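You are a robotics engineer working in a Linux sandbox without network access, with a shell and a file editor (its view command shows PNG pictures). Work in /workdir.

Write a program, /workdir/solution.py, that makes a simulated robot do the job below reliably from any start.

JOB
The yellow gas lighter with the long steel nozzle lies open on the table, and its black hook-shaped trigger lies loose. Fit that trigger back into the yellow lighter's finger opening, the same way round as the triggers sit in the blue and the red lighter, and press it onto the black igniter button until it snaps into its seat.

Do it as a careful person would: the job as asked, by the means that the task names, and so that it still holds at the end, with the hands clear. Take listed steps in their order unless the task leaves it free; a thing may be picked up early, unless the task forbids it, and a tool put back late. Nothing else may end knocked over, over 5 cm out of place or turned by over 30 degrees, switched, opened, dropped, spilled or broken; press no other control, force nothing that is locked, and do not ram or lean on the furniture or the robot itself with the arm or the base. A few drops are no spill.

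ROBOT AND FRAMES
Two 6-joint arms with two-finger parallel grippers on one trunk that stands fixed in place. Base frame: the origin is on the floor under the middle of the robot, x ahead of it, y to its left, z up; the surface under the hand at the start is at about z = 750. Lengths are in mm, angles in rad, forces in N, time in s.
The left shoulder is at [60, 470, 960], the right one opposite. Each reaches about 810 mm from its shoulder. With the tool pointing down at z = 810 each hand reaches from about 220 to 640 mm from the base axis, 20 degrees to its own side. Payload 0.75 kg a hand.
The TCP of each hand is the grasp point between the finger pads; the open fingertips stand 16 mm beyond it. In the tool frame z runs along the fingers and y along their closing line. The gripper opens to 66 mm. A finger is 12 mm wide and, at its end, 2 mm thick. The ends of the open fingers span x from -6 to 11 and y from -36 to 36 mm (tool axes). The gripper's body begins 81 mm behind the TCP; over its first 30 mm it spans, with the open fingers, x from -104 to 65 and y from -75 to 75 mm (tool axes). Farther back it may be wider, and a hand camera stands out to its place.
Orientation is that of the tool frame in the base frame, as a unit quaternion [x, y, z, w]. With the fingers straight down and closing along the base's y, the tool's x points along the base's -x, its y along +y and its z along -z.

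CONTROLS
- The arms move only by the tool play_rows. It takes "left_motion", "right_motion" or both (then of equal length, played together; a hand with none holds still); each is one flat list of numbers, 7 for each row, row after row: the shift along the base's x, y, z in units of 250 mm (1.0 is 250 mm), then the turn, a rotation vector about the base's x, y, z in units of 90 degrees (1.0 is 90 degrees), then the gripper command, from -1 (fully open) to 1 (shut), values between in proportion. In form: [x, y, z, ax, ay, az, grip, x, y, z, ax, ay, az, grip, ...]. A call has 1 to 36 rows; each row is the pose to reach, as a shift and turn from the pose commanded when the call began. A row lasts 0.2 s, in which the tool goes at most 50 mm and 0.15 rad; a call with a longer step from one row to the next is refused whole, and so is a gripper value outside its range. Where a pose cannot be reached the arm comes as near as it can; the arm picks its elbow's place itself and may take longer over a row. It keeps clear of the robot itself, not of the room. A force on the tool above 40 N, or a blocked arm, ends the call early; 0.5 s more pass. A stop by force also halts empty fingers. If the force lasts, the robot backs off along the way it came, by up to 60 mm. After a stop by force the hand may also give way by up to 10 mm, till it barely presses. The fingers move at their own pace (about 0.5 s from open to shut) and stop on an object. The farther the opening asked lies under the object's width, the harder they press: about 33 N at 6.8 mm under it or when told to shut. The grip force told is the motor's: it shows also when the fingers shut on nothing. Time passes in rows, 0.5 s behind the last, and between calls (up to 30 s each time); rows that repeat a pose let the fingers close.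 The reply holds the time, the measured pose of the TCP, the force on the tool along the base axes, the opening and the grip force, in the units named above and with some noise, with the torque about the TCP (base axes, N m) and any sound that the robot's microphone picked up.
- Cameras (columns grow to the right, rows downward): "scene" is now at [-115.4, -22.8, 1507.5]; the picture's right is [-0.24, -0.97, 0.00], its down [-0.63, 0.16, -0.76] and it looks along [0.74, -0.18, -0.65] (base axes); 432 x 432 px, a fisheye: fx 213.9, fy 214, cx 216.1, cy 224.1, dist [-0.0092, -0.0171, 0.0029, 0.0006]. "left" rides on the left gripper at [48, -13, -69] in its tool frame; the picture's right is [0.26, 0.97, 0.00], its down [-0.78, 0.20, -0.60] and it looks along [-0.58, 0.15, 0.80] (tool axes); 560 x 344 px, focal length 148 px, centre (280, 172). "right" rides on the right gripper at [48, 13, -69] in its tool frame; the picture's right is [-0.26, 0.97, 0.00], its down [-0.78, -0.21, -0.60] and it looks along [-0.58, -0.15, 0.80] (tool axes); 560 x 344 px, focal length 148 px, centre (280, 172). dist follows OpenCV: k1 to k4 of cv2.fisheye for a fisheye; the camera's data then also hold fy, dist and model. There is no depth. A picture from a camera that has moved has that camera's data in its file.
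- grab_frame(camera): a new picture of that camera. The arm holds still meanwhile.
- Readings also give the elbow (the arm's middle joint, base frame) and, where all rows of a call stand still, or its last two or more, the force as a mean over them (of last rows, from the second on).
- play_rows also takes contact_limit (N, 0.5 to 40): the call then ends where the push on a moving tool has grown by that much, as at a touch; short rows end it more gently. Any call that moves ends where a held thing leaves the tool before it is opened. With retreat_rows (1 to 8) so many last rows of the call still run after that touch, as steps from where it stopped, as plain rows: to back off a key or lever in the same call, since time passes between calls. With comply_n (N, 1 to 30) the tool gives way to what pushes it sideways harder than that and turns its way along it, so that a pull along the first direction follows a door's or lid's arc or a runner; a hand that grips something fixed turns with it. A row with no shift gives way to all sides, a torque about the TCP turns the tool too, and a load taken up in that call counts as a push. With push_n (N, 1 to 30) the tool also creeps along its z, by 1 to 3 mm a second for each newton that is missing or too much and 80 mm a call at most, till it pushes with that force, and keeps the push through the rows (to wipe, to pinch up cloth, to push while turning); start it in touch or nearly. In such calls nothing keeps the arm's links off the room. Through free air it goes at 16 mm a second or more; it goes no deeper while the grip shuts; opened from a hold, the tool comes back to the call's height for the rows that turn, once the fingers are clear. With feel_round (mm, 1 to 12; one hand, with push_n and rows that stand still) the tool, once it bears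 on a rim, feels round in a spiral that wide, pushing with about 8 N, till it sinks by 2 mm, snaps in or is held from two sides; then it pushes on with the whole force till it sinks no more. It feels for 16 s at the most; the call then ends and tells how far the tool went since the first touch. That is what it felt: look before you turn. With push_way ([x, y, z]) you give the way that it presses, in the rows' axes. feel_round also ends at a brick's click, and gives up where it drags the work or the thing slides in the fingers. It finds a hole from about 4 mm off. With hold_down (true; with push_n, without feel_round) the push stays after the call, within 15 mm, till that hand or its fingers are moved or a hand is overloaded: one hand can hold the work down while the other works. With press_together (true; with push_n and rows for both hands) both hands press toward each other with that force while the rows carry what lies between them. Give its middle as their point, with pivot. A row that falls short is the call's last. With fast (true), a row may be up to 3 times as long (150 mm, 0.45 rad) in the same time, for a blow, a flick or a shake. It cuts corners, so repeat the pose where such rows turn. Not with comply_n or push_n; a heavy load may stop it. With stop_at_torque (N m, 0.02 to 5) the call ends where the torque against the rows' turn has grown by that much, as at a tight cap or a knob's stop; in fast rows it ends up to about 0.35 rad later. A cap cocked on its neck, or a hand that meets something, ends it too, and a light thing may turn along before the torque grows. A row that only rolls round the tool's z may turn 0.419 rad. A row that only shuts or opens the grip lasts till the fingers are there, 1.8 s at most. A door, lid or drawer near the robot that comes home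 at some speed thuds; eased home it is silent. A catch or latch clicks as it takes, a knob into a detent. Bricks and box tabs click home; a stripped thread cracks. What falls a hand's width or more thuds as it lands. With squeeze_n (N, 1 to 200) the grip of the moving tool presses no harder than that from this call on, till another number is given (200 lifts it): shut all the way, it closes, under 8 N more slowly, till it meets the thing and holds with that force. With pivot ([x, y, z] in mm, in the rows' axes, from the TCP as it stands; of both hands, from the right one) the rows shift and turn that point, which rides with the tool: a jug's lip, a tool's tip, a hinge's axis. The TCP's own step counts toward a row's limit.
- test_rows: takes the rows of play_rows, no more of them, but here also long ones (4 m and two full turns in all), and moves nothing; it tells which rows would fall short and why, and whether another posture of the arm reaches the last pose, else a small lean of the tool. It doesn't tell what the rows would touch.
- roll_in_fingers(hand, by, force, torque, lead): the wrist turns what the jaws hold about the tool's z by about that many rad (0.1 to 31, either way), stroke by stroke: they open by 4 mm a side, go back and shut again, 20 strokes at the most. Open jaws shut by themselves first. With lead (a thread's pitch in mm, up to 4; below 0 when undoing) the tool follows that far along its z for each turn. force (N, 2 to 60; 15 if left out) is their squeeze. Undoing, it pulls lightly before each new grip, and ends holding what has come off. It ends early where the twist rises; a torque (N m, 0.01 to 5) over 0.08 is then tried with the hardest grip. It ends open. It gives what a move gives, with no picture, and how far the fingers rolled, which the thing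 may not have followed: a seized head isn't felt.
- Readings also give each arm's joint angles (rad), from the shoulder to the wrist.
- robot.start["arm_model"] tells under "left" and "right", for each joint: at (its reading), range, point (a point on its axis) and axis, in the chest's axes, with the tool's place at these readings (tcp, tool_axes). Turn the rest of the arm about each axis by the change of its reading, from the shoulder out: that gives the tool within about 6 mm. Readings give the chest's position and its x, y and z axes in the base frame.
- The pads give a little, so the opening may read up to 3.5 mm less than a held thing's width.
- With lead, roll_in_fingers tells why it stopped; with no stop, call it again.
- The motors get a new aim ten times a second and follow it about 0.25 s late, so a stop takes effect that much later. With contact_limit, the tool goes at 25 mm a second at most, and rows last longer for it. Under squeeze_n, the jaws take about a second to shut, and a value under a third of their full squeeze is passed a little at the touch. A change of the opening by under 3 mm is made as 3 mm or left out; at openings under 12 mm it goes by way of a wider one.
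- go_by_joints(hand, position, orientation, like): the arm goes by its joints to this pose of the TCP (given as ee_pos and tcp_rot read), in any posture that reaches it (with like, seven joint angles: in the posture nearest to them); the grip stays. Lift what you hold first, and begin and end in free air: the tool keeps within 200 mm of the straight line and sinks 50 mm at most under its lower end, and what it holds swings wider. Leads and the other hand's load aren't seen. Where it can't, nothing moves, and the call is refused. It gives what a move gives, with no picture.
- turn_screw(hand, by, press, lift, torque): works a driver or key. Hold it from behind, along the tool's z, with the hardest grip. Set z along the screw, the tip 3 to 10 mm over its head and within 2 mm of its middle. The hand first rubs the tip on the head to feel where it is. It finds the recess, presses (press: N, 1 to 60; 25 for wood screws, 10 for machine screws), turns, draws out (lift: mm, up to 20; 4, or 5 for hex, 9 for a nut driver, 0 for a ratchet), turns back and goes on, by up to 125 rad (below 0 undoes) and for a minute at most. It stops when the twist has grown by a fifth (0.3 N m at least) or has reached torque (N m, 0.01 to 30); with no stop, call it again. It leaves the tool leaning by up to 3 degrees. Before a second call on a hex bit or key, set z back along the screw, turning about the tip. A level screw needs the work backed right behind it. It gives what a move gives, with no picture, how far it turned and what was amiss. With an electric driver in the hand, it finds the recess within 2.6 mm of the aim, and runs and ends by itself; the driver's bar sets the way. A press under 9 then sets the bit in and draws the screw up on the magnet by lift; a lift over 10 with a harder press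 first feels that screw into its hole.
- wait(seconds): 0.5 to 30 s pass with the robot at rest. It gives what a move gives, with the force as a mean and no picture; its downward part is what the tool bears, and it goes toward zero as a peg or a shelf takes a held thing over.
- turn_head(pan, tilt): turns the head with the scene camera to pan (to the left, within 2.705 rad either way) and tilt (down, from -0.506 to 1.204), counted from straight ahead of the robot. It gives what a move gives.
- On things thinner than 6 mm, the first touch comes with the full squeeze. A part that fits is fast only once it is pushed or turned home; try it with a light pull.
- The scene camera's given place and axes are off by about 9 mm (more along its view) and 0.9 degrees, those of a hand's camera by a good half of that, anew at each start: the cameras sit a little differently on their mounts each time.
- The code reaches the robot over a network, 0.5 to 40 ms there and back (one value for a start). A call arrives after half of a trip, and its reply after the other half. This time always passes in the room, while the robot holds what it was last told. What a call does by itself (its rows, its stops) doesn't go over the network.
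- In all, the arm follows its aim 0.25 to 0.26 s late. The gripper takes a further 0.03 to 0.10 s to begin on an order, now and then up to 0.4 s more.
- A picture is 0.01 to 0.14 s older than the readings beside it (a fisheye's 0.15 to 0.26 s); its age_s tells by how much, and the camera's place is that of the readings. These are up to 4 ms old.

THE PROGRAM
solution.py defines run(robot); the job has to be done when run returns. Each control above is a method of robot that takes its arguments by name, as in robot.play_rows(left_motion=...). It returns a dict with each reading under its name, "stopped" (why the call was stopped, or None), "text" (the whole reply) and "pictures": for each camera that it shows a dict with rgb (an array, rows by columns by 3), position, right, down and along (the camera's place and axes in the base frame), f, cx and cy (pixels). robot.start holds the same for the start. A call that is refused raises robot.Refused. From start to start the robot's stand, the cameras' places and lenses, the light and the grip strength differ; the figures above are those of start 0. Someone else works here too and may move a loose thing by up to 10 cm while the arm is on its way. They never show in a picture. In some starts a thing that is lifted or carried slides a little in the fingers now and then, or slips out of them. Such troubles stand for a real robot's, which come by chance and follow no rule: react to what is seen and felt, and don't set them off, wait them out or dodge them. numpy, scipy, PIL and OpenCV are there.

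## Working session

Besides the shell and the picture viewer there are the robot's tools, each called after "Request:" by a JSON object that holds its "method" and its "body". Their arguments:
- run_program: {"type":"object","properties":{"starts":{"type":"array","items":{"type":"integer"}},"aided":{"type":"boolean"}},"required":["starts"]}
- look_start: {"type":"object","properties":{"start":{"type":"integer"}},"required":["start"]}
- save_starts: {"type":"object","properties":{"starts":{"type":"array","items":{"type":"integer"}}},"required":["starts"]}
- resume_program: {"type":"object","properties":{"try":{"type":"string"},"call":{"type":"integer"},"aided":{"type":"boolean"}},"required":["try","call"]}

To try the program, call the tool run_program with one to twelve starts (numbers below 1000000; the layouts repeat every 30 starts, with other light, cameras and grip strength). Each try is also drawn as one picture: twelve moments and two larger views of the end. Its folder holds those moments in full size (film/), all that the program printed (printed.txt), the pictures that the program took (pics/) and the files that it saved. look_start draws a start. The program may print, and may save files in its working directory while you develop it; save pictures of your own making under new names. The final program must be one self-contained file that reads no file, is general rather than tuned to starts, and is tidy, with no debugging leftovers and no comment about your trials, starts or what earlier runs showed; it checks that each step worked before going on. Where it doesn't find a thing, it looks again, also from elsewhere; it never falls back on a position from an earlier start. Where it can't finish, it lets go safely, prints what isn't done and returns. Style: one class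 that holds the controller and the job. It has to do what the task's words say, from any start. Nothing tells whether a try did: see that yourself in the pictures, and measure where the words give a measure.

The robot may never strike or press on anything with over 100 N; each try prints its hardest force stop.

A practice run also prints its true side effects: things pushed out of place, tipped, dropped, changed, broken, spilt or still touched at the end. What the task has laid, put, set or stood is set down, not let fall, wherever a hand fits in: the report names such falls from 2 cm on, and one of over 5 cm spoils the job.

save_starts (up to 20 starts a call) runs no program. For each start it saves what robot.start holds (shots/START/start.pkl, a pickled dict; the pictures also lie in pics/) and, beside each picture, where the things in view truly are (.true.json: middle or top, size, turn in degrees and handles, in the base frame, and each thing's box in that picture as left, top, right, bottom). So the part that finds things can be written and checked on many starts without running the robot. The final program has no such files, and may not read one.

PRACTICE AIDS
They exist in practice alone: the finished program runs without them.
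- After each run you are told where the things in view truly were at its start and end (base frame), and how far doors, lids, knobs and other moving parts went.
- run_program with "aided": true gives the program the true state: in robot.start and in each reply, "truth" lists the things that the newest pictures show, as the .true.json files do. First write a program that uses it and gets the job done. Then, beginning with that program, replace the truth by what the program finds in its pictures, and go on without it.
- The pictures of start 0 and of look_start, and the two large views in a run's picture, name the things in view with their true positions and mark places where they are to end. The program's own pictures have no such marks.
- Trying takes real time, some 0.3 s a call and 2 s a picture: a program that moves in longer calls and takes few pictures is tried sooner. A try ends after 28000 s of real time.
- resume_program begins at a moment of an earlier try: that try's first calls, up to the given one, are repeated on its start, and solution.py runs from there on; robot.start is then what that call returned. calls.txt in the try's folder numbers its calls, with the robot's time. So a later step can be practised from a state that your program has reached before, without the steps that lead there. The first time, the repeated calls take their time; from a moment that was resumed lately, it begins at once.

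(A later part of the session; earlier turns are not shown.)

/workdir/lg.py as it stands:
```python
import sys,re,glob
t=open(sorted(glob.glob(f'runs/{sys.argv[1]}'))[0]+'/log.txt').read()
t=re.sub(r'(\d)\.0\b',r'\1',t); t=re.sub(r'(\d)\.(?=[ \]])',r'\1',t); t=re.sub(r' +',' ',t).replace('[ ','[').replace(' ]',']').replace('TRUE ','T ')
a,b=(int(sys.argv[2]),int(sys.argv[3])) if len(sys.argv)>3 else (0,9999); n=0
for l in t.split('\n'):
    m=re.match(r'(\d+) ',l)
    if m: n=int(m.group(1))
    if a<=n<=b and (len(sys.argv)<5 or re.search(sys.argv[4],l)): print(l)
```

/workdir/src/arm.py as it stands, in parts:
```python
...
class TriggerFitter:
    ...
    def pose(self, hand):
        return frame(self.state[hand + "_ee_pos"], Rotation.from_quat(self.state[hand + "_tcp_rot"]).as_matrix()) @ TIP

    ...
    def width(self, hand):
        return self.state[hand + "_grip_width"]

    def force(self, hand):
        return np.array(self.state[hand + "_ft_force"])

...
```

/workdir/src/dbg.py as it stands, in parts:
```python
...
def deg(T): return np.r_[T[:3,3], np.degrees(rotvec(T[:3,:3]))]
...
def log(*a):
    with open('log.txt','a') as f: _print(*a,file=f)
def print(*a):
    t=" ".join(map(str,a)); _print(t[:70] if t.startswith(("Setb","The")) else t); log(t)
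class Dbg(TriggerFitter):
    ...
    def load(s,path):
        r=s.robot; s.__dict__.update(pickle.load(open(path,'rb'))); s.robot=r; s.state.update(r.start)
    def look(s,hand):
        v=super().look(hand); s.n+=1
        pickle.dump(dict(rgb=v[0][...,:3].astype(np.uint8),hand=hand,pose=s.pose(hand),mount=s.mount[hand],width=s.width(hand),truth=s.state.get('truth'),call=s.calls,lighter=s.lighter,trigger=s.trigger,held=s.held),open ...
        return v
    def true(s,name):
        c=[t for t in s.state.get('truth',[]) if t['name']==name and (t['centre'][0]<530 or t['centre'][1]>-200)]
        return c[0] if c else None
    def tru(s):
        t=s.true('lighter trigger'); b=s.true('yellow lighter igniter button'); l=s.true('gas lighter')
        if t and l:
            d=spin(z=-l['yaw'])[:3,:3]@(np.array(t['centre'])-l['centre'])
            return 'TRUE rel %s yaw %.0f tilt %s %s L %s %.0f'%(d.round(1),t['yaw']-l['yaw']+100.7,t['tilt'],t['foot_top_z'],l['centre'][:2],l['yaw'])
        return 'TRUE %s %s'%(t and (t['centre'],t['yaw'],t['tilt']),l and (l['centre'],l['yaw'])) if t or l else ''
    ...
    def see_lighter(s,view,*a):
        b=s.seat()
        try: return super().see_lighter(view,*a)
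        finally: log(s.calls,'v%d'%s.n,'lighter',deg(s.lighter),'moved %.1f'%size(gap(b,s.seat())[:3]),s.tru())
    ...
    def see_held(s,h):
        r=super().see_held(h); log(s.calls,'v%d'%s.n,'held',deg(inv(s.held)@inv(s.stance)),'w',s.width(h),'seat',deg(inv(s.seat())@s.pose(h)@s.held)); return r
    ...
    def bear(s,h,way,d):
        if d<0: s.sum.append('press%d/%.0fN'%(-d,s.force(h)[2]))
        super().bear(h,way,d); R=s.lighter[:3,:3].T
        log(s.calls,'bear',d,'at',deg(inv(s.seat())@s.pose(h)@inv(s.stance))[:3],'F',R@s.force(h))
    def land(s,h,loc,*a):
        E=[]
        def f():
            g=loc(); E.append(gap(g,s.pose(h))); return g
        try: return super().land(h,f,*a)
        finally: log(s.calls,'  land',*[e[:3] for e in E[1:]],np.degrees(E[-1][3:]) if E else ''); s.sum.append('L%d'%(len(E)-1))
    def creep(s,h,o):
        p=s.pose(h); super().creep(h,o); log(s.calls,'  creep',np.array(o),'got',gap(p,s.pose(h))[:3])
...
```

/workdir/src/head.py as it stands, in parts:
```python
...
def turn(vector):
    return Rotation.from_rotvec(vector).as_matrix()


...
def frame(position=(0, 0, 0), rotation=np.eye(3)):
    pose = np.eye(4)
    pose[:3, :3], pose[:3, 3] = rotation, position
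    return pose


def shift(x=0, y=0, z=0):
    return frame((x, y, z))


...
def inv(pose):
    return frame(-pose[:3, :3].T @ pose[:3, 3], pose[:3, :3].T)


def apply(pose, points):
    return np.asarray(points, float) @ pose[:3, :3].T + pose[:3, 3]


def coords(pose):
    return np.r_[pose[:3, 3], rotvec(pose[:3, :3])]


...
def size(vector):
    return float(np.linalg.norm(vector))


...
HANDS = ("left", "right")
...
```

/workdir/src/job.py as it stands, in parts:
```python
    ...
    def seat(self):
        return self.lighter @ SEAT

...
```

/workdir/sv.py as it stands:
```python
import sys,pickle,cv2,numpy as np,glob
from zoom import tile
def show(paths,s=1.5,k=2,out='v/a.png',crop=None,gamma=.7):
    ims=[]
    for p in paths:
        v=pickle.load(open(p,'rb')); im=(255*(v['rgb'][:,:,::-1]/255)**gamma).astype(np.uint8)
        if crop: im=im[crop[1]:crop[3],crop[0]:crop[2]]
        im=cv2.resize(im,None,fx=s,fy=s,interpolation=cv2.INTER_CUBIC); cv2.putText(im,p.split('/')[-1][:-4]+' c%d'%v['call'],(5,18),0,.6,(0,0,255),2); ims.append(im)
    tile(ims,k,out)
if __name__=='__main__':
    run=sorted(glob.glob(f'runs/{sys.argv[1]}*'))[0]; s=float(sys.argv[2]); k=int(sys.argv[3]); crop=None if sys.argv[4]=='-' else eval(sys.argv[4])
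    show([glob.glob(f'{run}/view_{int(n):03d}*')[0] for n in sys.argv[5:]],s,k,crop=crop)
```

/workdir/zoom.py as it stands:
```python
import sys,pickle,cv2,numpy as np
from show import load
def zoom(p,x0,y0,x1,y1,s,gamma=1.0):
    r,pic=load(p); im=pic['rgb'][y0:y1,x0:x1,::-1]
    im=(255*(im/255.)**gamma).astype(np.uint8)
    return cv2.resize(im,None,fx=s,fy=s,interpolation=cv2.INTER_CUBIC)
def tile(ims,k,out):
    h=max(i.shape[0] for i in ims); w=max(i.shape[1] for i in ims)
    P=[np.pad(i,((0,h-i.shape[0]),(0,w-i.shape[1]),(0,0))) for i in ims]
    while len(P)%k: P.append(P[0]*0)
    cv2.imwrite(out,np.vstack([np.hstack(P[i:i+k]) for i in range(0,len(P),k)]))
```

Request:
{"method": "resume_program", "body": {"try": "047_start10", "call": 61, "aided": true}}

```text
start 10: the program ran to its end; ended at 109 s after 29 calls; force stops 1, the hardest at 40 N; side effects: lighter is still touched; lighter trigger is still touched; picture: runs/050_start10/film.png
truly, at the start (base frame, mm): yellow lighter igniter button middle [327.0, 111.0, 759.0], slid to -0.0 (shut 0.0, open 4.0); lighter trigger middle [435.0, 13.0, 754.0], turned -90.0 degrees; small screwdriver middle [625.0, -7.0, 758.0], turned 51.0 degrees; lighter cover middle [575.0, -243.0, 764.0], turned 3.0 degrees; gas lighter middle [381.0, 105.0, 757.0], turned 0.0 degrees; ignition wire middle [355.0, 108.0, 761.0]; lighter trigger middle [598.0, -239.0, 759.0], turned -90.0 degrees; gas lighter middle [631.0, -240.0, 757.0], turned 3.0 degrees; lighter cover middle [585.0, -317.0, 764.0], turned -4.0 degrees; tape roll middle [622.0, 345.0, 763.0], turned -70.0 degrees; tweezers middle [555.0, 476.0, 754.0], turned -8.0 degrees; lighter collar middle [647.0, -246.0, 759.0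], turned 5.0 degrees; tweezer arm middle [550.0, 481.0, 754.0], turned to -0.0 degrees (shut 0.0, open 4.0); lighter collar middle [690.0, -16.0, 759.0], turned -174.0 degrees; gas lighter middle [642.0, -320.0, 757.0], turned -4.0 degrees; lighter cover middle [598.0, 184.0, 755.0], turned 58.0 degrees
truly, at the end (base frame, mm): yellow lighter igniter button middle [327.0, 114.0, 760.0], slid to -0.0 (shut 0.0, open 4.0); lighter trigger middle [350.0, 109.0, 763.0], turned -110.0 degrees; ignition wire middle [354.0, 110.0, 759.0]; gas hose middle [347.0, 107.0, 757.0]; gas lighter middle [381.0, 107.0, 757.0], turned 1.0 degrees; yellow lighter gas lever middle [315.0, 104.0, 762.0], slid to -0.0 (shut 0.0, open 4.0); yellow lighter flame lever middle [306.0, 90.0, 762.0], turned to 0.0 degrees (shut -14.0, open 14.0); lighter cover middle [598.0, 184.0, 755.0], turned 58.0 degrees; small screwdriver middle [625.0, -7.0, 758.0], turned 51.0 degrees; lace mat middle [650.0, 100.0, 750.0], its own corners [[526.0, 273.0, 750.0], [526.0, -73.0, 750.0], [774.0, -74.0, 750.0], [774.0, 273.0, 750.0]], 100% lying open; lighter cover middle [585.0, -317.0, 764.0], turned -4.0 degrees; lighter cover middle [575.0, -243.0, 764.0], turned 3.0 degrees; tape roll middle [622.0, 345.0, 763.0], turned -70.0 degrees; gas lighter middle [642.0, -320.0, 757.0], turned -4.0 degrees; gas lighter middle [631.0, -240.0, 757.0], turned 3.0 degrees; candle snuffer middle [536.0, -517.0, 766.0], turned -78.0 degrees
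truly, parts that move: yellow lighter igniter button slides from 0 (shut) to 4 (open) mm: -0 at the start, -0 to 0.1 on the way, -0 at the end; tweezer arm turns from 0 (shut) to 4 (open) degrees: -0 at the start, -0 to -0 on the way, -0 at the end; yellow lighter gas lever slides from 0 (shut) to 4 (open) mm: -0 at the start, -0 to -0 on the way, -0 at the end; yellow lighter flame lever turns from -14 (shut) to 14 (open) degrees: 0 at the start, 0 to 0 on the way, 0 at the end
/workdir/runs/047_start10/state_release_61.pkl
start [-0.2  0.9  4.7  1.   1.   0.1] F [ 5.3 -7.5  0.2] w 11.5 rel [-31.   2.   7.] yaw -8 tilt 0 [760.0, 768.0] L [381.0, 105.0] 0 False
c [0.3 0.7 4.5 1.5 0.9 0.3] F [ 3.7 -5.8  2.1] w 11.5 rel [-31.   2.   7.] yaw -8 tilt 0 [760.0, 768.0] L [381.0, 105.0] 0 False
c [ 0.4  0.8  3.3  1.8  0.8 -0.2] F [  6.8 -11.2   3.4] w 11.5 rel [-30.   2.   6.] yaw -9 tilt 2 [758.0, 767.0] L [381.0, 105.0] 0 False
c [ 0.4  0.7  3.4  1.3  0.8 -0.3] F [ 5.1 -8.9  4.1] w 11.5 rel [-30.   2.   6.] yaw -9 tilt 2 [758.0, 767.0] L [381.0, 105.0] 0 False
c [ 0.7  0.4  3.6 -1.4  1.1 -1.4] F [  7.1 -10.9   5.8] w 11.5 rel [-30.   2.   6.] yaw -9 tilt 3 [758.0, 768.0] L [381.0, 105.0] 0 False
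b [ 0.8  0.3  3.6 -1.9  1.2 -1.5] F [ 6.3 -8.9  8.8] w 11.8 rel [-30.   2.   6.] yaw -9 tilt 4 [757.0, 768.0] L [381.0, 105.0] 0 False
b [ 0.7  0.3  3.6 -1.8  1.4 -1.2] F [ 6.2 -9.1 10.4] w 11.8 rel [-30.   2.   6.] yaw -9 tilt 4 [757.0, 768.0] L [381.0, 105.0] 0 False
b [ 0.7  0.4  3.6 -1.6  1.4 -1.1] F [ 4.7 -6.  12.6] w 11.8 rel [-30.   2.   5.] yaw -9 tilt 4 [757.0, 768.0] L [381.0, 105.0] 0 False
b [ 0.7  0.3  3.8 -1.9  1.5 -1.3] F [  8.7 -12.1  15.4] w 11.8 rel [-30.   2.   5.] yaw -9 tilt 4 [757.0, 768.0] L [381.0, 105.0] 0 False
b [ 0.8  0.2  4.1 -2.9  1.5 -1.5] F [ 2.9 -5.5 16.6] w 11.8 rel [-30.   2.   5.] yaw -9 tilt 4 [757.0, 768.0] L [381.0, 105.0] 0 False
b [ 0.8  0.2  4.  -3.   1.5 -1.6] F [ 5.4 -8.4 20.2] w 11.8 rel [-31.   3.   5.] yaw -9 tilt 5 [757.0, 768.0] L [381.0, 105.0] 0 False
b [ 0.7  0.2  3.9 -2.6  1.4 -2. ] F [ 3.7 -5.7 24.2] w 11.8 rel [-31.   2.   5.] yaw -9 tilt 6 [756.0, 768.0] L [381.0, 106.0] 0 False
b [ 0.5  0.4  3.6 -1.   1.5 -1.8] F [  9.1 -12.2  26.8] w 11.8 rel [-31.    1.5   5. ] yaw -10 tilt 7 [756.0, 769.0] L [381.0, 107.0] 1 False
b [ 0.4  0.5  3.6 -0.7  1.8 -1.5] F [ 11.7 -17.3  30.2] w 11.8 rel [-31.    2.5   5. ] yaw -10 tilt 8 [756.0, 769.0] L [381.0, 107.0] 1 False
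Setback the left arm was stopped in row 3 (left hand): the force on th
x [ 0.3  0.4  3.6 -0.8  2.4 -1.6] F [-5.3  7.6  0.3] w 11.8 rel [-31.    2.5   6. ] yaw -10 tilt 9 [756.0, 769.0] L [381.0, 107.0] 1 False
```

```bash
cd /workdir; rm -f v/a.png; python3 sv.py 050_start10 3 2 '(170,110,390,280)' 26 28 34 39; cat runs/049_start10/printed.txt | cut -c1-200; python3 lg.py 047_start10 60 90 | cut -c1-200
```

```text
start [ 0.1 -0.   6.3] Fz 1.3 rel [-30.   2.   3.] yaw -9 tilt 12 [751.0, 769.0] L [381.0, 105.0] 0 [355.0, 107.0, 758.0]
1 [ 0.4 -0.3  5.9] Fz 2.6 rel [-30.   2.   3.] yaw -9 tilt 12 [751.0, 769.0] L [381.0, 105.0] 0 [355.0, 107.0, 758.0]
2 [-0.8  1.2  2.8] Fz -0.2 rel [-31.   1.   3.] yaw -8 tilt 6 [754.0, 767.0] L [381.0, 105.0] 0 [355.0, 107.0, 758.0]
3 [-0.4  1.5  2.3] Fz 1.1 rel [-31.   1.   3.] yaw -9 tilt 6 [754.0, 767.0] L [381.0, 105.0] 0 [355.0, 107.0, 758.0]
4 [-0.3  1.8  1.3] Fz 1.4 rel [-31.   1.   2.] yaw -8 tilt 6 [753.0, 765.0] L [381.0, 105.0] 0 [355.0, 107.0, 757.0]
5 [0.1 1.3 1.1] Fz 5.0 rel [-32.   2.   2.] yaw -7 tilt 6 [753.0, 765.0] L [382.0, 104.0] 0 [355.0, 107.0, 757.0]
6 [0.2 0.9 1. ] Fz 4.3 rel [-32.   1.   2.] yaw -7 tilt 6 [752.0, 765.0] L [382.0, 104.0] 0 [355.0, 107.0, 757.0]
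7 [0.5 0.8 0.8] Fz 6.3 rel [-31.    0.5   2. ] yaw -6 tilt 6 [752.0, 765.0] L [382.0, 104.0] -1 [355.0, 107.0, 757.0]
8 [0.7 0.6 0.8] Fz 6.6 rel [-31.    0.5   2. ] yaw -6 tilt 6 [752.0, 765.0] L [382.0, 104.0] -1 [355.0, 107.0, 757.0]
{'name': 'lighter trigger', 'centre': [351.0, 105.0, 759.0], 'size': [28.0, 45.0, 8.0], 'yaw': -108.0, 'tilt': 6, 'foot_top_z': [752.0, 765.0]}
60 v25 held [0.9 0.5 -1 0.5 -0.7 0.5] w 11.5 seat [-0.7 0.6 8.5 0.6 1.8 -0]
60 v25 lighter [380.3 96.5 750.9 -0.5 -2.4 -1.8] moved 0.2 T rel [-32 2 11] yaw -8 tilt 1 [764, 773] L [381, 105] 0
60 land [0.5 -1.4 1.4] [1 -1.3 1] [0.8 -1.7 1.5] [-0.9 0.8 -2] [-0.8 0.7 -0.1] [1.4 0.8 0]
61 creep [-0 -0 -3.4] got [0.8 -0 -4.1]
KEPT release after call 61
61 release at [-0.2 0.7 4.7 0 1 0.3]
63 creep [0 0 14] got [-0.1 0 14.2]
64 v26 released T rel [-30 2 3] yaw -9 tilt 12 [751, 769] L [381, 105] 0
64 choose left side 1 lean 0 [0]
69 v27 lighter [382.7 95.8 751.1 -3.9 -2.4 -1.8] moved 2.4 T rel [-30 2 3] yaw -9 tilt 12 [751, 769] L [381, 105] 0
KEPT press after call 69
70 v28 lighter [382.8 95.6 751.4 -3.8 -2.4 -1.7] moved 0.4 T rel [-30 2 3] yaw -9 tilt 12 [751, 769] L [381, 105] 0
70 v28 seat [1.2 0.3 0.6 2.8 9.6 0.5]
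73 v29 lighter [382.7 96.1 751.5 -3.1 -2.4 -1.6] moved 0.4 T rel [-30 2 3] yaw -9 tilt 12 [751, 769] L [381, 105] 0
75 v30 lighter [381.9 95.9 750.4 -3.1 -2.3 -1.9] moved 1.3 T rel [-30 2 3] yaw -9 tilt 12 [751, 769] L [381, 105] 0
77 v31 lighter [381.6 96.4 751.2 -2.6 -2.5 -1.7] moved 0.9 T rel [-30 2 3] yaw -9 tilt 12 [751, 769] L [381, 105] 0
79 v32 lighter [381.4 96.2 751.1 -2.9 -2.7 -1.7] moved 0.4 T rel [-30 2 3] yaw -9 tilt 12 [751, 769] L [381, 105] 0
79 land [1.1 -1.8 1.7] [0.3 -0.3 -0.1] [1.4 0.9 -0]
 call 80 HEARD None STOPPED stopped in row 3 (left hand): the force on the tool passed its limit at 136 N (the readings are from after the stop); the commanded pose is now the measured one
Setback: the left arm was stopped in row 3 (left hand): the force on the tool passed its limit at 136 N (the readings are from after the stop); the commanded pose is now the measured one
KEPT withdraw after call 80
83 v33 found yellow lighter [393.5 78.2 752.8 -2.7 -2.3 -8.5] T rel [-22.7 4.3 4] yaw 138 tilt 164 [752, 771] L [390, 87] -7
83 choose left side 1 lean 0 [0]
86 v34 lighter [393 78.4 751.7 -3.3 -2.4 -8.6] moved 1.4 T rel [-22.7 4.3 4] yaw 138 tilt 164 [752, 771] L [390, 87] -7
KEPT press after call 86
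87 v35 lighter [393 78.1 752 -3.8 -2.4 -8.7] moved 0.3 T rel [-22.7 4.3 4] yaw 138 tilt 164 [752, 771] L [390, 87] -7
87 v35 seat None
Setback: the trigger doesn't lie on its seat
KEPT withdraw after call 87
88 v36 found yellow lighter [393.1 78.3 752.4 -3.1 -2.5 -8.6] T rel [-22.7 4.3 4] yaw 138 tilt 164 [752, 771] L [390, 87] -7
Setback: the trigger is nowhere to be seen
KEPT withdraw after call 122
```

View /workdir/v/a.png

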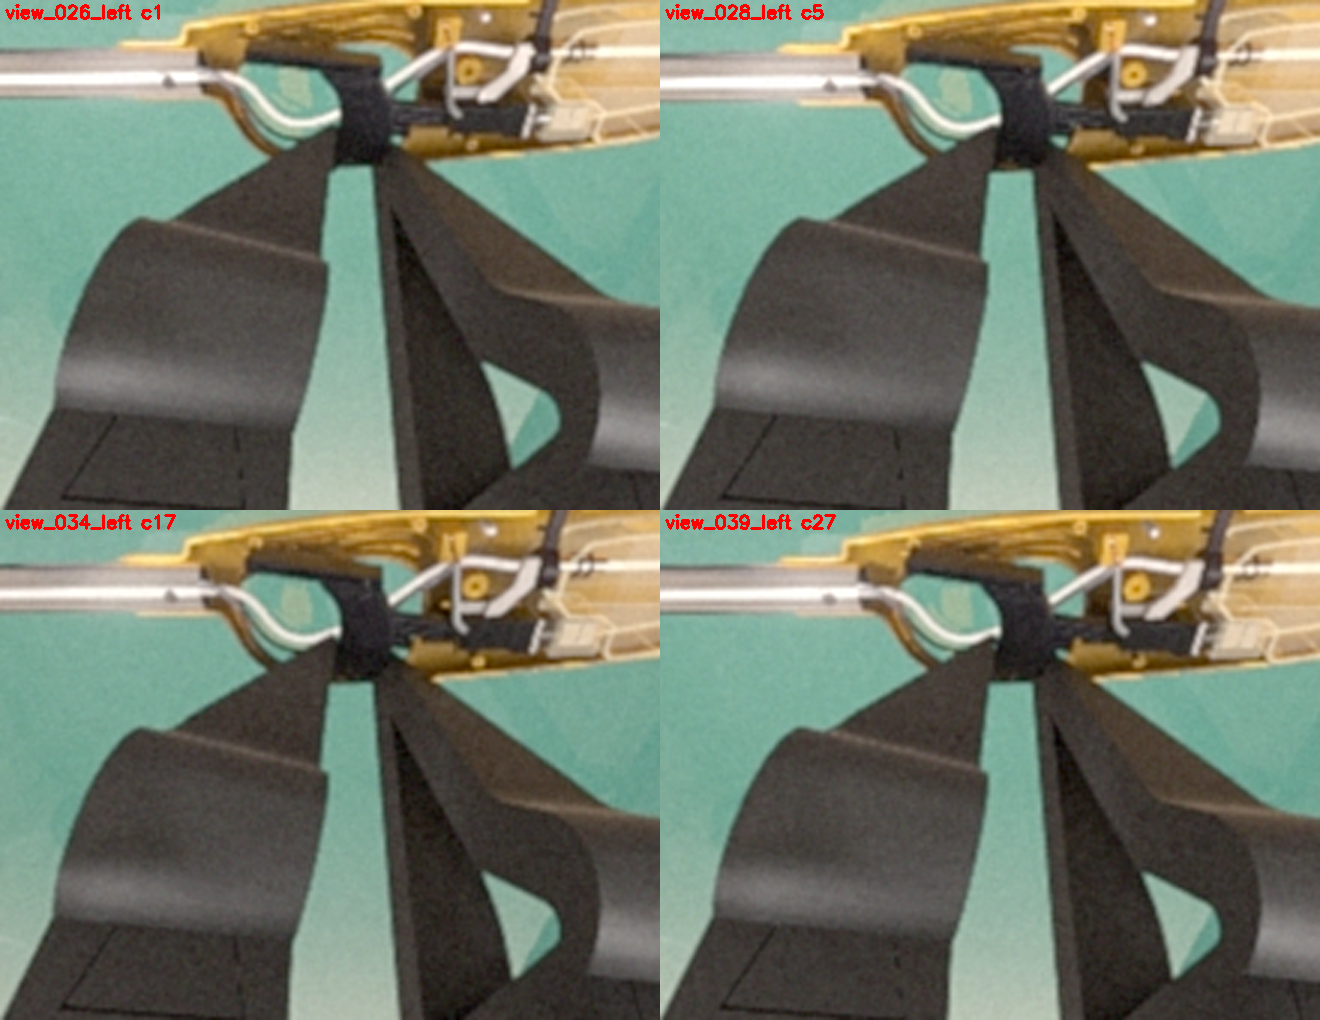

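```bash
cd /workdir; cat > src/xs.py <<'EOF'
import glob
def resume(robot,pattern):
    c=Dbg(robot); found=[]
    for p in glob.glob('/workdir/runs/'+pattern):
        st=pickle.load(open(p,'rb'))['state']
        found.append((sum(size(np.array(st[h+'_ee_pos'])-robot.start[h+'_ee_pos']) for h in HANDS),p))
    d,p=min(found); c.load(p); print(p[14:],round(d,1)); c.calls=0
    return c
EOF
cat > src/x51.py <<'EOF'
def run(robot):
    c=resume(robot,'047_*/state_release_*.pkl')
    h=[k for k in HANDS if c.opening[k]==0][0]; stance=c.stance
    def st(tag):
        try: c.see_lighter(c.see_held(h))
        except Setback as e: print('x',e)
        print(tag,deg(inv(c.seat())@c.pose(h)@c.held),'Fz',c.force(h)[2],c.tru()[5:],c.snapped)
    def goal(seat,off):
        slant = coords(stance @ c.held)
        level = frame(c.held[:3, 3], stance[:3, :3].T @ turn((0, 0, slant[5])))
        return seat @ shift(*off) @ inv(level)
    down=-c.lighter[:3,2]
    try:
        for off in ((0,-1.3),(0,-2.3),(2,0),(-1.5,0),(3.5,0)):
            c.creep(h,(0,0,5))
            c.land(h,lambda: goal(c.see_lighter(c.see_held(h)),(*off,7)),0.7,1.5); st(off)
            for d in range(8):
                c.creep(h,down*1.5)
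                z=(inv(c.seat())@c.pose(h)@c.held)[2,3]
                if z<1.0 or c.force(h)[2]>7: break
            st('  low')
            if z<2.5: break
        for d in range(8):
            c.bear(h,down,4); st('b')
            if c.snapped: break
    except Setback as e: print('Setback',str(e)); st('x')
EOF
./mk.sh head.py arm.py job.py dbg.py xs.py x51.py
```

```text
(no output)
```

Request:
{"method": "resume_program", "body": {"try": "047_start10", "call": 61, "aided": true}}

```text
start 10: the program ran to its end; ended at 130 s after 49 calls; force stops 0; side effects: lighter trigger is still touched; lighter is still touched; lighter plunger is still touched; lighter wire is still touched; lighter hose is still touched; picture: runs/051_start10/film.png
truly, at the start (base frame, mm): yellow lighter igniter button middle [327.0, 111.0, 759.0], slid to -0.0 (shut 0.0, open 4.0); lighter trigger middle [435.0, 13.0, 754.0], turned -90.0 degrees; small screwdriver middle [625.0, -7.0, 758.0], turned 51.0 degrees; lighter cover middle [575.0, -243.0, 764.0], turned 3.0 degrees; gas lighter middle [381.0, 105.0, 757.0], turned 0.0 degrees; ignition wire middle [355.0, 108.0, 761.0]; lighter trigger middle [598.0, -239.0, 759.0], turned -90.0 degrees; gas lighter middle [631.0, -240.0, 757.0], turned 3.0 degrees; lighter cover middle [585.0, -317.0, 764.0], turned -4.0 degrees; tape roll middle [622.0, 345.0, 763.0], turned -70.0 degrees; tweezers middle [555.0, 476.0, 754.0], turned -8.0 degrees; lighter collar middle [647.0, -246.0, 759.0], turned 5.0 degrees; tweezer arm middle [550.0, 481.0, 754.0], turned to -0.0 degrees (shut 0.0, open 4.0); lighter collar middle [690.0, -16.0, 759.0], turned -174.0 degrees; gas lighter middle [642.0, -320.0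, 757.0], turned -4.0 degrees; lighter cover middle [598.0, 184.0, 755.0], turned 58.0 degrees
truly, at the end (base frame, mm): yellow lighter igniter button middle [327.0, 117.0, 759.0], slid to -0.0 (shut 0.0, open 4.0); lighter trigger middle [348.0, 107.0, 758.0], turned -110.0 degrees; gas hose middle [347.0, 107.0, 755.0]; ignition wire middle [353.0, 109.0, 756.0]; gas lighter middle [380.0, 105.0, 758.0], turned -6.0 degrees; yellow lighter gas lever middle [315.0, 108.0, 761.0], slid to -0.0 (shut 0.0, open 4.0); yellow lighter flame lever middle [304.0, 96.0, 759.0], turned to 0.0 degrees (shut -14.0, open 14.0); lighter cover middle [598.0, 184.0, 755.0], turned 58.0 degrees; small screwdriver middle [625.0, -7.0, 758.0], turned 51.0 degrees; lace mat middle [650.0, 100.0, 750.0], its own corners [[526.0, 273.0, 750.0], [526.0, -73.0, 750.0], [774.0, -74.0, 750.0], [774.0, 273.0, 750.0]], 100% lying open; lighter cover middle [585.0, -317.0, 764.0], turned -4.0 degrees; lighter cover middle [575.0, -243.0, 764.0], turned 3.0 degrees; tape roll middle [622.0, 345.0, 763.0], turned -70.0 degrees; gas lighter middle [642.0, -320.0, 757.0], turned -4.0 degrees; gas lighter middle [631.0, -240.0, 757.0], turned 3.0 degrees; candle snuffer middle [536.0, -517.0, 766.0], turned -78.0 degrees
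truly, parts that move: yellow lighter igniter button slides from 0 (shut) to 4 (open) mm: -0 at the start, -0 to 0.1 on the way, -0 at the end; tweezer arm turns from 0 (shut) to 4 (open) degrees: -0 at the start, -0 to -0 on the way, -0 at the end; yellow lighter gas lever slides from 0 (shut) to 4 (open) mm: -0 at the start, -0 to -0 on the way, -0 at the end; yellow lighter flame lever turns from -14 (shut) to 14 (open) degrees: 0 at the start, 0 to 0 on the way, 0 at the end
047_start10/state_release_61.pkl 0.6
(0, -1.3) [-0.5 -1.6  7.2  0.9  1.6 -0.4] Fz 0.9 rel [-32.   0.   9.] yaw -9 tilt 1 [762.0, 771.0] L [381.0, 105.0] 0 False
  low [ 0.6 -0.6  2.4  1.2 -2.9  1.4] Fz 6.4 rel [-31.    2.5   5. ] yaw -7 tilt 4 [756.0, 768.0] L [384.0, 102.0] -1 False
(0, -2.3) [-0.2 -2.5  7.2 -1.6 -1.2  0.6] Fz 1.1 rel [-31.   -0.5   9. ] yaw -8 tilt 3 [761.0, 771.0] L [382.0, 103.0] -1 False
  low [-0.3 -3.6  0.7 -9.8 -4.2  2.1] Fz 2.7 rel [-32.   -1.7   2. ] yaw -6 tilt 8 [752.0, 767.0] L [383.0, 102.0] -3 False
b [-0.3 -3.6  0.6 -9.8 -4.3  2.1] Fz 2.2 rel [-32.   -1.7   1. ] yaw -6 tilt 9 [751.0, 767.0] L [383.0, 102.0] -3 False
b [ -0.1  -3.5   0.7 -10.2  -4.7   1.9] Fz 6.2 rel [-32.   -1.7   2. ] yaw -6 tilt 10 [751.0, 767.0] L [382.0, 103.0] -3 False
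b [ -0.3  -3.6   0.4 -12.4  -4.6   2.4] Fz 7.4 rel [-33.   -1.7   2. ] yaw -6 tilt 12 [750.0, 767.0] L [382.0, 104.0] -3 False
b [ -0.5  -3.8  -0.5 -14.3  -5.1   3.8] Fz 9.4 rel [-33.   -1.3   1. ] yaw -5 tilt 15 [748.0, 768.0] L [381.0, 105.0] -4 False
b [ -0.5  -3.7  -0.6 -15.1  -5.6   3.5] Fz 15.5 rel [-33.   -1.3   1. ] yaw -5 tilt 16 [748.0, 768.0] L [381.0, 105.0] -4 False
b [ -0.5  -3.7  -0.6 -15.1  -5.8   3.5] Fz 17.1 rel [-32.   -1.2   1. ] yaw -5 tilt 16 [748.0, 768.0] L [380.0, 105.0] -4 False
b [ -0.4  -3.7  -0.4 -15.4  -6.1   3.6] Fz 20.9 rel [-31.9  -2.2   1. ] yaw -5 tilt 16 [748.0, 768.0] L [380.0, 106.0] -4 False
b [ -0.4  -3.7  -0.5 -16.1  -5.8   3.6] Fz 15.4 rel [-32.1  -0.8   1. ] yaw -4 tilt 17 [748.0, 767.0] L [380.0, 105.0] -5 False
```

```bash
cd /workdir; python3 lg.py 047_start15 41 99 'released|bear|HEARD|seat' | cut -c1-160; cat > src/x52.py <<'EOF'
def run(robot):
    c=resume(robot,'047_*/state_release_*.pkl')
    h=[k for k in HANDS if c.opening[k]==0][0]; stance=c.stance
    def st(tag):
        try: c.see_lighter(c.see_held(h))
        except Setback as e: print('x',e)
        b=c.true('yellow lighter igniter button'); l=c.true('gas lighter')
        print(tag,deg(inv(c.seat())@c.pose(h)@c.held),'Fz',c.force(h)[2],c.tru()[5:],l and l['tilt'],c.snapped)
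    def goal(seat,off):
        slant = coords(stance @ c.held)
        level = frame(c.held[:3, 3], stance[:3, :3].T @ turn((0, 0, slant[5])))
        return seat @ shift(*off) @ inv(level)
    down=-c.lighter[:3,2]
    try:
        off=(0,-1.3)
        c.creep(h,(0,0,5))
        c.land(h,lambda: goal(c.see_lighter(c.see_held(h)),(*off,7)),0.7,1.5); st(off)
        c.creep(h,down*3); st('c')
        for d in range(12):
            c.bear(h,down,3); st('b')
            if c.snapped or c.force(h)[2]>30: break
    except Setback as e: print('Setback',str(e)); st('x')
EOF
./mk.sh head.py arm.py job.py dbg.py xs.py x52.py
```

```text
44 v19 released T rel [-31 0.5 4] yaw -9 tilt 3 [756, 766] L [380, 54] -1
52 v21 seat [0.7 -1.7 0.5 -2.7 -0.8 -1.4]
63 bear 4 at [-0.3 -0.8 0.5] F [8.7 -12.8 4.1]
64 bear 4 at [-0.3 -0.7 0.4] F [4.9 -5.4 8]
65 bear 4 at [-0.3 -0.6 0.3] F [6.2 -7.5 9.2]
66 bear 4 at [-0.4 -0.5 0.2] F [9.1 -12.7 11.4]
67 bear 4 at [-0.4 -0.5 0.1] F [9.9 -12.6 15.6]
68 bear 4 at [-0.6 -0.4 0.1] F [8.9 -9.3 16.5]
69 bear 4 at [-0.8 -0.3 0] F [10.5 -15 19.1]
70 bear 4 at [-1 -0.1 -0.1] F [5 -7 22.2]
71 bear 4 at [-1.2 -0 -0.3] F [2.6 -1.7 22.8]
 call 72 HEARD snap STOPPED None
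72 bear 4 at [-1.3 0.3 -0.6] F [6.1 -7.2 27]
73 bear -40 at [-1.4 0.6 0.4] F [-4.6 4.4 1]
77 v26 seat [0.2 -0.5 -0.7 -0.6 -0.9 1.6]
The trigger has snapped into its seat.
r-1/15 L1 L1 L4 rel[-0.2 -1.1 2.9] l+1/0 seat[0.7 -1.7 -0.8 -1.4] L2 snap@72 press40/28N seat[0.2 -0.5 -0.9 1.6]
```

Request:
{"method": "resume_program", "body": {"try": "047_start10", "call": 61, "aided": true}}

```text
start 10: the program ran to its end; ended at 114 s after 33 calls; force stops 0; side effects: lighter is still touched; lighter trigger is still touched; picture: runs/052_start10/film.png
truly, at the start (base frame, mm): yellow lighter igniter button middle [327.0, 111.0, 759.0], slid to -0.0 (shut 0.0, open 4.0); lighter trigger middle [435.0, 13.0, 754.0], turned -90.0 degrees; small screwdriver middle [625.0, -7.0, 758.0], turned 51.0 degrees; lighter cover middle [575.0, -243.0, 764.0], turned 3.0 degrees; gas lighter middle [381.0, 105.0, 757.0], turned 0.0 degrees; ignition wire middle [355.0, 108.0, 761.0]; lighter trigger middle [598.0, -239.0, 759.0], turned -90.0 degrees; gas lighter middle [631.0, -240.0, 757.0], turned 3.0 degrees; lighter cover middle [585.0, -317.0, 764.0], turned -4.0 degrees; tape roll middle [622.0, 345.0, 763.0], turned -70.0 degrees; tweezers middle [555.0, 476.0, 754.0], turned -8.0 degrees; lighter collar middle [647.0, -246.0, 759.0], turned 5.0 degrees; tweezer arm middle [550.0, 481.0, 754.0], turned to -0.0 degrees (shut 0.0, open 4.0); lighter collar middle [690.0, -16.0, 759.0], turned -174.0 degrees; gas lighter middle [642.0, -320.0, 757.0], turned -4.0 degrees; lighter cover middle [598.0, 184.0, 755.0], turned 58.0 degrees
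truly, at the end (base frame, mm): yellow lighter igniter button middle [325.0, 116.0, 759.0], slid to -0.0 (shut 0.0, open 4.0); lighter trigger middle [348.0, 110.0, 761.0], turned -109.0 degrees; ignition wire middle [353.0, 110.0, 757.0]; gas hose middle [345.0, 108.0, 756.0]; gas lighter middle [379.0, 108.0, 757.0], turned -2.0 degrees; yellow lighter gas lever middle [314.0, 106.0, 762.0], slid to -0.0 (shut 0.0, open 4.0); yellow lighter flame lever middle [304.0, 93.0, 761.0], turned to 0.0 degrees (shut -14.0, open 14.0); lighter cover middle [598.0, 184.0, 755.0], turned 58.0 degrees; small screwdriver middle [625.0, -7.0, 758.0], turned 51.0 degrees; lace mat middle [650.0, 100.0, 750.0], its own corners [[526.0, 273.0, 750.0], [526.0, -73.0, 750.0], [774.0, -74.0, 750.0], [774.0, 273.0, 750.0]], 100% lying open; lighter cover middle [585.0, -317.0, 764.0], turned -4.0 degrees; lighter cover middle [575.0, -243.0, 764.0], turned 3.0 degrees; tape roll middle [622.0, 345.0, 763.0], turned -70.0 degrees; gas lighter middle [642.0, -320.0, 757.0], turned -4.0 degrees; gas lighter middle [631.0, -240.0, 757.0], turned 3.0 degrees; candle snuffer middle [536.0, -517.0, 766.0], turned -78.0 degrees
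truly, parts that move: yellow lighter igniter button slides from 0 (shut) to 4 (open) mm: -0 at the start, -0 to -0 on the way, -0 at the end; tweezer arm turns from 0 (shut) to 4 (open) degrees: -0 at the start, -0 to -0 on the way, -0 at the end; yellow lighter gas lever slides from 0 (shut) to 4 (open) mm: -0 at the start, -0 to -0 on the way, -0 at the end; yellow lighter flame lever turns from -14 (shut) to 14 (open) degrees: 0 at the start, 0 to 0 on the way, 0 at the end
047_start10/state_release_61.pkl 0.6
(0, -1.3) [ 0.  -1.4  7.4  0.8  1.5  0.2] Fz 2.3 rel [-31.   0.  10.] yaw -8 tilt 0 [762.0, 771.0] L [381.0, 105.0] 0 0 False
c [ 0.4 -0.5  4.6  0.9  0.6  0.8] Fz 0.7 rel [-31.   1.   7.] yaw -8 tilt 0 [759.0, 768.0] L [381.0, 105.0] 0 0 False
b [ 0.2 -0.5  2.2  1.5 -0.2  1.7] Fz 3.3 rel [-31.    1.5   4. ] yaw -7 tilt 1 [757.0, 766.0] L [381.0, 105.0] -1 3 False
b [ 0.3 -0.5  2.1  2.3 -0.2  1.8] Fz 2.9 rel [-31.    1.5   4. ] yaw -7 tilt 0 [757.0, 765.0] L [380.0, 106.0] -1 4 False
b [ 0.3 -0.3  2.1  2.8 -0.5  2.3] Fz 8.3 rel [-31.    1.5   4. ] yaw -7 tilt 0 [757.0, 765.0] L [380.0, 106.0] -1 4 False
b [ 0.3 -0.4  2.1  2.4 -0.5  2.2] Fz 10.0 rel [-31.    1.5   4. ] yaw -7 tilt 0 [757.0, 765.0] L [380.0, 106.0] -1 3 False
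b [ 0.3 -0.3  2.1  3.2 -0.5  2.4] Fz 10.6 rel [-31.    1.5   4. ] yaw -7 tilt 0 [757.0, 765.0] L [380.0, 106.0] -1 4 False
b [ 0.4 -0.3  2.2  3.4 -0.6  2.5] Fz 16.1 rel [-31.    2.5   4. ] yaw -7 tilt 1 [757.0, 765.0] L [380.0, 106.0] -1 4 False
b [ 0.4 -0.3  2.2  3.4 -0.7  2.5] Fz 15.6 rel [-31.    2.5   4. ] yaw -7 tilt 1 [757.0, 765.0] L [380.0, 106.0] -1 4 False
b [ 0.4 -0.4  2.3  2.9 -0.6  2.6] Fz 19.5 rel [-31.    1.5   4. ] yaw -7 tilt 1 [757.0, 765.0] L [380.0, 107.0] -1 4 False
b [ 0.4 -0.3  2.3  3.5 -1.   2.5] Fz 21.1 rel [-31.    1.5   4. ] yaw -7 tilt 1 [757.0, 765.0] L [380.0, 107.0] -1 4 False
b [ 0.5 -0.5  2.5  2.6 -1.2  2.4] Fz 23.8 rel [-30.    2.5   4. ] yaw -7 tilt 1 [757.0, 765.0] L [379.0, 107.0] -1 4 False
b [ 0.5 -0.4  2.5  3.1 -1.1  2.7] Fz 25.8 rel [-31.1   1.9   4. ] yaw -6 tilt 1 [757.0, 765.0] L [379.0, 107.0] -2 4 False
b [ 0.5 -0.3  2.4  4.  -1.3  2.7] Fz 27.6 rel [-31.1   0.9   4. ] yaw -6 tilt 1 [757.0, 765.0] L [379.0, 108.0] -2 4 False
```

```bash
cd /workdir; cat runs/048_start10/printed.txt | cut -c1-250; sed -n '78,82p' runs/047_start10/calls.txt | cut -c1-600; ls runs/047_start10 | grep -v view_; python3 - <<'EOF'
import pickle,numpy as np
np.set_printoptions(precision=1,suppress=True,linewidth=170)
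s=pickle.load(open('runs/047_start10/state_withdraw_80.pkl','rb'))
print(s['state']['text'][:1500])
L=s['log'][-1]; print(L['call'],L['lead1']*1e3)
EOF
```

```text
Traceback (most recent call last):
  File "solution.py", line 925, in run
    st('start'); start,first,lead=c.pose(h),c.angles(h),c.lead[h]; cmd=first+lead
    ~~^^^^^^^^^
  File "solution.py", line 924, in st
    print(tag,(inv(c.seat())@c.pose(h)@inv(c.stance))[:3,3],'Fz',c.force(h)[2],c.tru()[5:],w and w['foot_top_z'])
                                                                                                 ~^^^^^^^^^^^^^^
KeyError: 'foot_top_z'
78 114.4 s play_rows
79 114.4 s grab_frame
80 115.7 s play_rows
81 117.4 s play_rows
82 118.9 s play_rows
calls.txt
film
film.png
log.txt
pics
plays.pkl
printed.txt
solution.py
state_insert_46.pkl
state_pick_24.pkl
state_press_69.pkl
state_press_86.pkl
state_release_61.pkl
state_withdraw_0.pkl
state_withdraw_122.pkl
state_withdraw_159.pkl
state_withdraw_80.pkl
state_withdraw_87.pkl
time_s: 115.7
left_ee_pos: [351.3, 75.0, 794.6]
left_tcp_rot: [0.713, 0.699, -0.006, 0.05]
left_ft_force: [0.8, 0.9, -7.7]
left_ft_torque: [0.21, 0.1, -0.06]
left_grip_width: 58.9
left_grip_force: 0.0
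left_joint angles: [0.935, 0.634, 0.0, 1.553, -0.003, 0.855, -0.654]
left_elbow: [194.0, 287.8, 1167.1]
right_ee_pos: [291.4, -332.5, 947.9]
right_tcp_rot: [0.001, 1.0, -0.006, -0.013]
right_ft_force: [-1.2, -0.3, 0.1]
right_ft_torque: [0.0, 0.0, -0.05]
right_grip_width: 66.0
right_grip_force: 0.1
right_joint angles: [0.534, -0.197, 0.0, 2.175, 0.003, 1.196, 0.532]
right_elbow: [60.0, -470.0, 1266.0]
left joints allow a turn about the tool's z of: [2.269, -3.665]
chest position: [0.0, -0.1, 960.0]
chest axes: [[1.0, 0.0, 0.0], [0.0, 1.0, 0.0], [0.0, 0.0, 1.0]]
head pan, tilt: [0.241, 0.946]
stops so far: 1, the hardest at 136 N
stopped in row 3 (left hand): the force on the tool passed its limit at 136 N (the readings are from after the stop); the commanded pose is now the measured one
78 [-2.8  8.1  6.   2.6 -3.2 -3.8]
```

```bash
cd /workdir; cat > src/x53.py <<'EOF'
def run(robot):
    c=Dbg(robot); c.load('/workdir/runs/047_start10/state_withdraw_80.pkl'); h='left'; c.calls=0
    c.lead[h]=c.log[-1]['lead1'].copy(); stance=c.stance
    def st(tag):
        c.look(h)
        print(tag,(inv(c.seat())@c.pose(h)@inv(c.stance))[:3,3],'Fz',c.force(h)[2],'w',c.width(h),c.state[h+'_grip_force'],c.tru()[5:])
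    print(c.width(h),c.opening)
    try:
        down=-c.lighter[:3,2]
        c.creep(h, down * (apply(inv(c.seat()), (c.pose(h) @ inv(stance))[:3, 3])[2] - 1))
    except Setback as e: print('Setback',str(e)[70:])
    st('x')
EOF
./mk.sh head.py arm.py job.py dbg.py x53.py; python3 - <<'EOF'
import pickle,glob
for p in sorted(glob.glob('runs/047_start10/view_03[0-4]*')):
    v=pickle.load(open(p,'rb')); print(p,v['call'],v['width'])
EOF
rm -f v/a.png; python3 sv.py 047_start10 4 2 '(190,110,370,250)' 28 32
```

```text
runs/047_start10/view_030_left.pkl 75 0.0
runs/047_start10/view_031_left.pkl 77 0.0
runs/047_start10/view_032_left.pkl 79 0.0
runs/047_start10/view_033_left.pkl 83 65.4
runs/047_start10/view_034_left.pkl 86 65.4
```

Request:
{"method": "resume_program", "body": {"try": "047_start10", "call": 79, "aided": true}}

```text
start 10: the program ran to its end; ended at 116 s after 2 calls; force stops 0; side effects: lighter trigger is still touched; picture: runs/053_start10/film.png
truly, at the start (base frame, mm): yellow lighter igniter button middle [327.0, 111.0, 759.0], slid to -0.0 (shut 0.0, open 4.0); lighter trigger middle [435.0, 13.0, 754.0], turned -90.0 degrees; small screwdriver middle [625.0, -7.0, 758.0], turned 51.0 degrees; lighter cover middle [575.0, -243.0, 764.0], turned 3.0 degrees; gas lighter middle [381.0, 105.0, 757.0], turned 0.0 degrees; ignition wire middle [355.0, 108.0, 761.0]; lighter trigger middle [598.0, -239.0, 759.0], turned -90.0 degrees; gas lighter middle [631.0, -240.0, 757.0], turned 3.0 degrees; lighter cover middle [585.0, -317.0, 764.0], turned -4.0 degrees; tape roll middle [622.0, 345.0, 763.0], turned -70.0 degrees; tweezers middle [555.0, 476.0, 754.0], turned -8.0 degrees; lighter collar middle [647.0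, -246.0, 759.0], turned 5.0 degrees; tweezer arm middle [550.0, 481.0, 754.0], turned to -0.0 degrees (shut 0.0, open 4.0); lighter collar middle [690.0, -16.0, 759.0], turned -174.0 degrees; gas lighter middle [642.0, -320.0, 757.0], turned -4.0 degrees; lighter cover middle [598.0, 184.0, 755.0], turned 58.0 degrees
truly, at the end (base frame, mm): yellow lighter igniter button middle [327.0, 110.0, 759.0], slid to -0.0 (shut 0.0, open 4.0); lighter trigger middle [349.0, 105.0, 759.0], turned -109.0 degrees; gas lighter middle [381.0, 103.0, 757.0], turned 0.0 degrees; gas hose middle [347.0, 103.0, 756.0]; ignition wire middle [354.0, 106.0, 757.0]; yellow lighter gas lever middle [315.0, 100.0, 761.0], slid to -0.0 (shut 0.0, open 4.0); yellow lighter flame lever middle [306.0, 87.0, 759.0], turned to 0.0 degrees (shut -14.0, open 14.0); nozzle insulator middle [587.0, 45.0, 754.0], turned -62.0 degrees; lighter cover middle [598.0, 184.0, 755.0], turned 58.0 degrees; small screwdriver middle [625.0, -7.0, 758.0], turned 51.0 degrees; lace mat middle [650.0, 100.0, 750.0], its own corners [[526.0, 273.0, 750.0], [526.0, -73.0, 750.0], [774.0, -74.0, 750.0], [774.0, 273.0, 750.0]], 100% lying open; lighter cover middle [585.0, -317.0, 764.0], turned -4.0 degrees; lighter cover middle [575.0, -243.0, 764.0], turned 3.0 degrees; lighter collar middle [690.0, -16.0, 759.0], turned -174.0 degrees; gas lighter middle [642.0, -320.0, 757.0], turned -4.0 degrees; gas lighter middle [631.0, -240.0, 757.0], turned 3.0 degrees
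truly, parts that move: yellow lighter igniter button slides from 0 (shut) to 4 (open) mm: -0 at the start, -0 to -0 on the way, -0 at the end; tweezer arm turns from 0 (shut) to 4 (open) degrees: -0 at the start, -0 to -0 on the way, -0 at the end; yellow lighter gas lever slides from 0 (shut) to 4 (open) mm: -0 at the start, -0 to -0 on the way, -0 at the end; yellow lighter flame lever turns from -14 (shut) to 14 (open) degrees: 0 at the start, 0 to 0 on the way, 0 at the end
0.0 {'left': 0, 'right': 66.0}
x [0.4 0.2 1.1] Fz 3.9 w 0.0 20.5 rel [-32.   2.   2.] yaw -8 tilt 6 [753.0, 765.0] L [381.0, 103.0] 0
```

View /workdir/v/a.png

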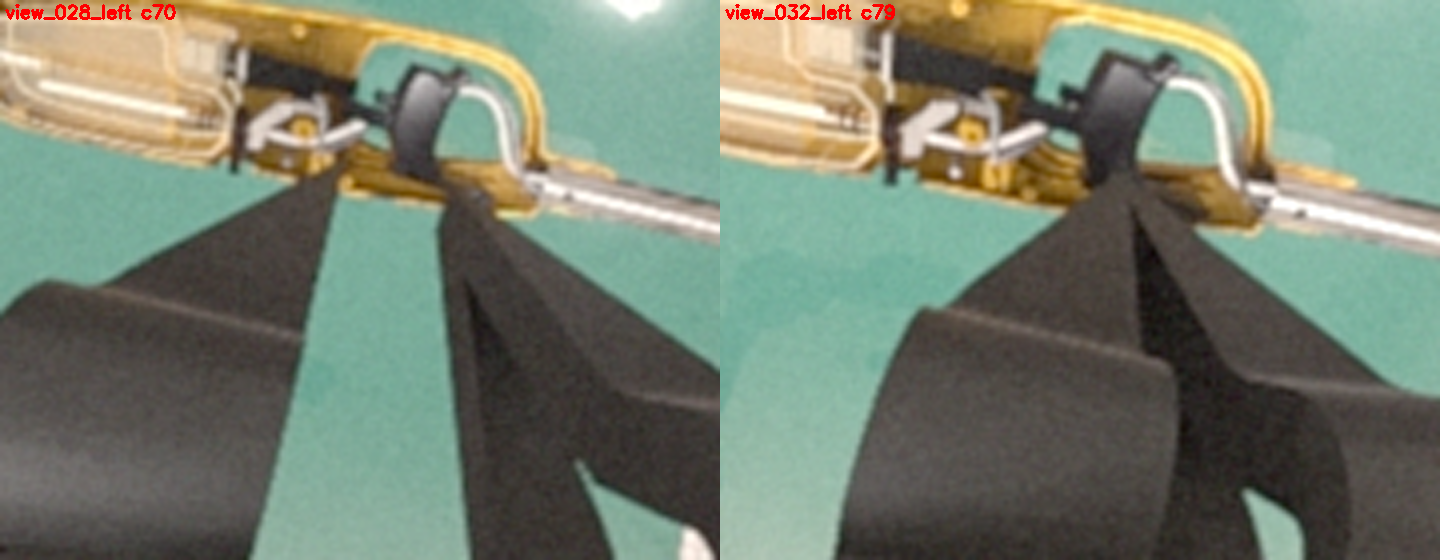

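```bash
cd /workdir; cat > src/x54.py <<'EOF'
def run(robot):
    c=Dbg(robot); c.load('/workdir/runs/047_start10/state_withdraw_80.pkl'); h='left'; c.calls=0
    c.lead[h]=c.log[-1]['lead1'].copy(); stance=c.stance; rng=np.random.default_rng(0)
    def rel(): return (inv(c.seat())@c.pose(h)@inv(stance))[:3,3]
    def st(tag):
        c.see_lighter(c.look(h))
        print(tag,rel(),'Fz',c.force(h)[2],'w',c.width(h),c.tru()[5:])
    try:
        for k in range(60):
            c.creep(h, c.seat()[:3,:3]@(np.r_[rng.uniform(-1,1,2)*0,0.5]-rel()*(0,0,1)))
            if k<3 or k%15==0: st('down')
            c.creep(h, c.seat()[:3,:3]@(np.r_[rng.uniform(-1,1,2),7]-rel()))
            if k<3 or k%15==0: st('  up')
            elif k%3==0: c.see_lighter(c.look(h))
            if c.snapped: print('snapped',k); break
    except Setback as e: print(k,'Setback',str(e)[:130])
    st('x')
EOF
./mk.sh head.py arm.py job.py dbg.py x54.py
```

```text
(no output)
```

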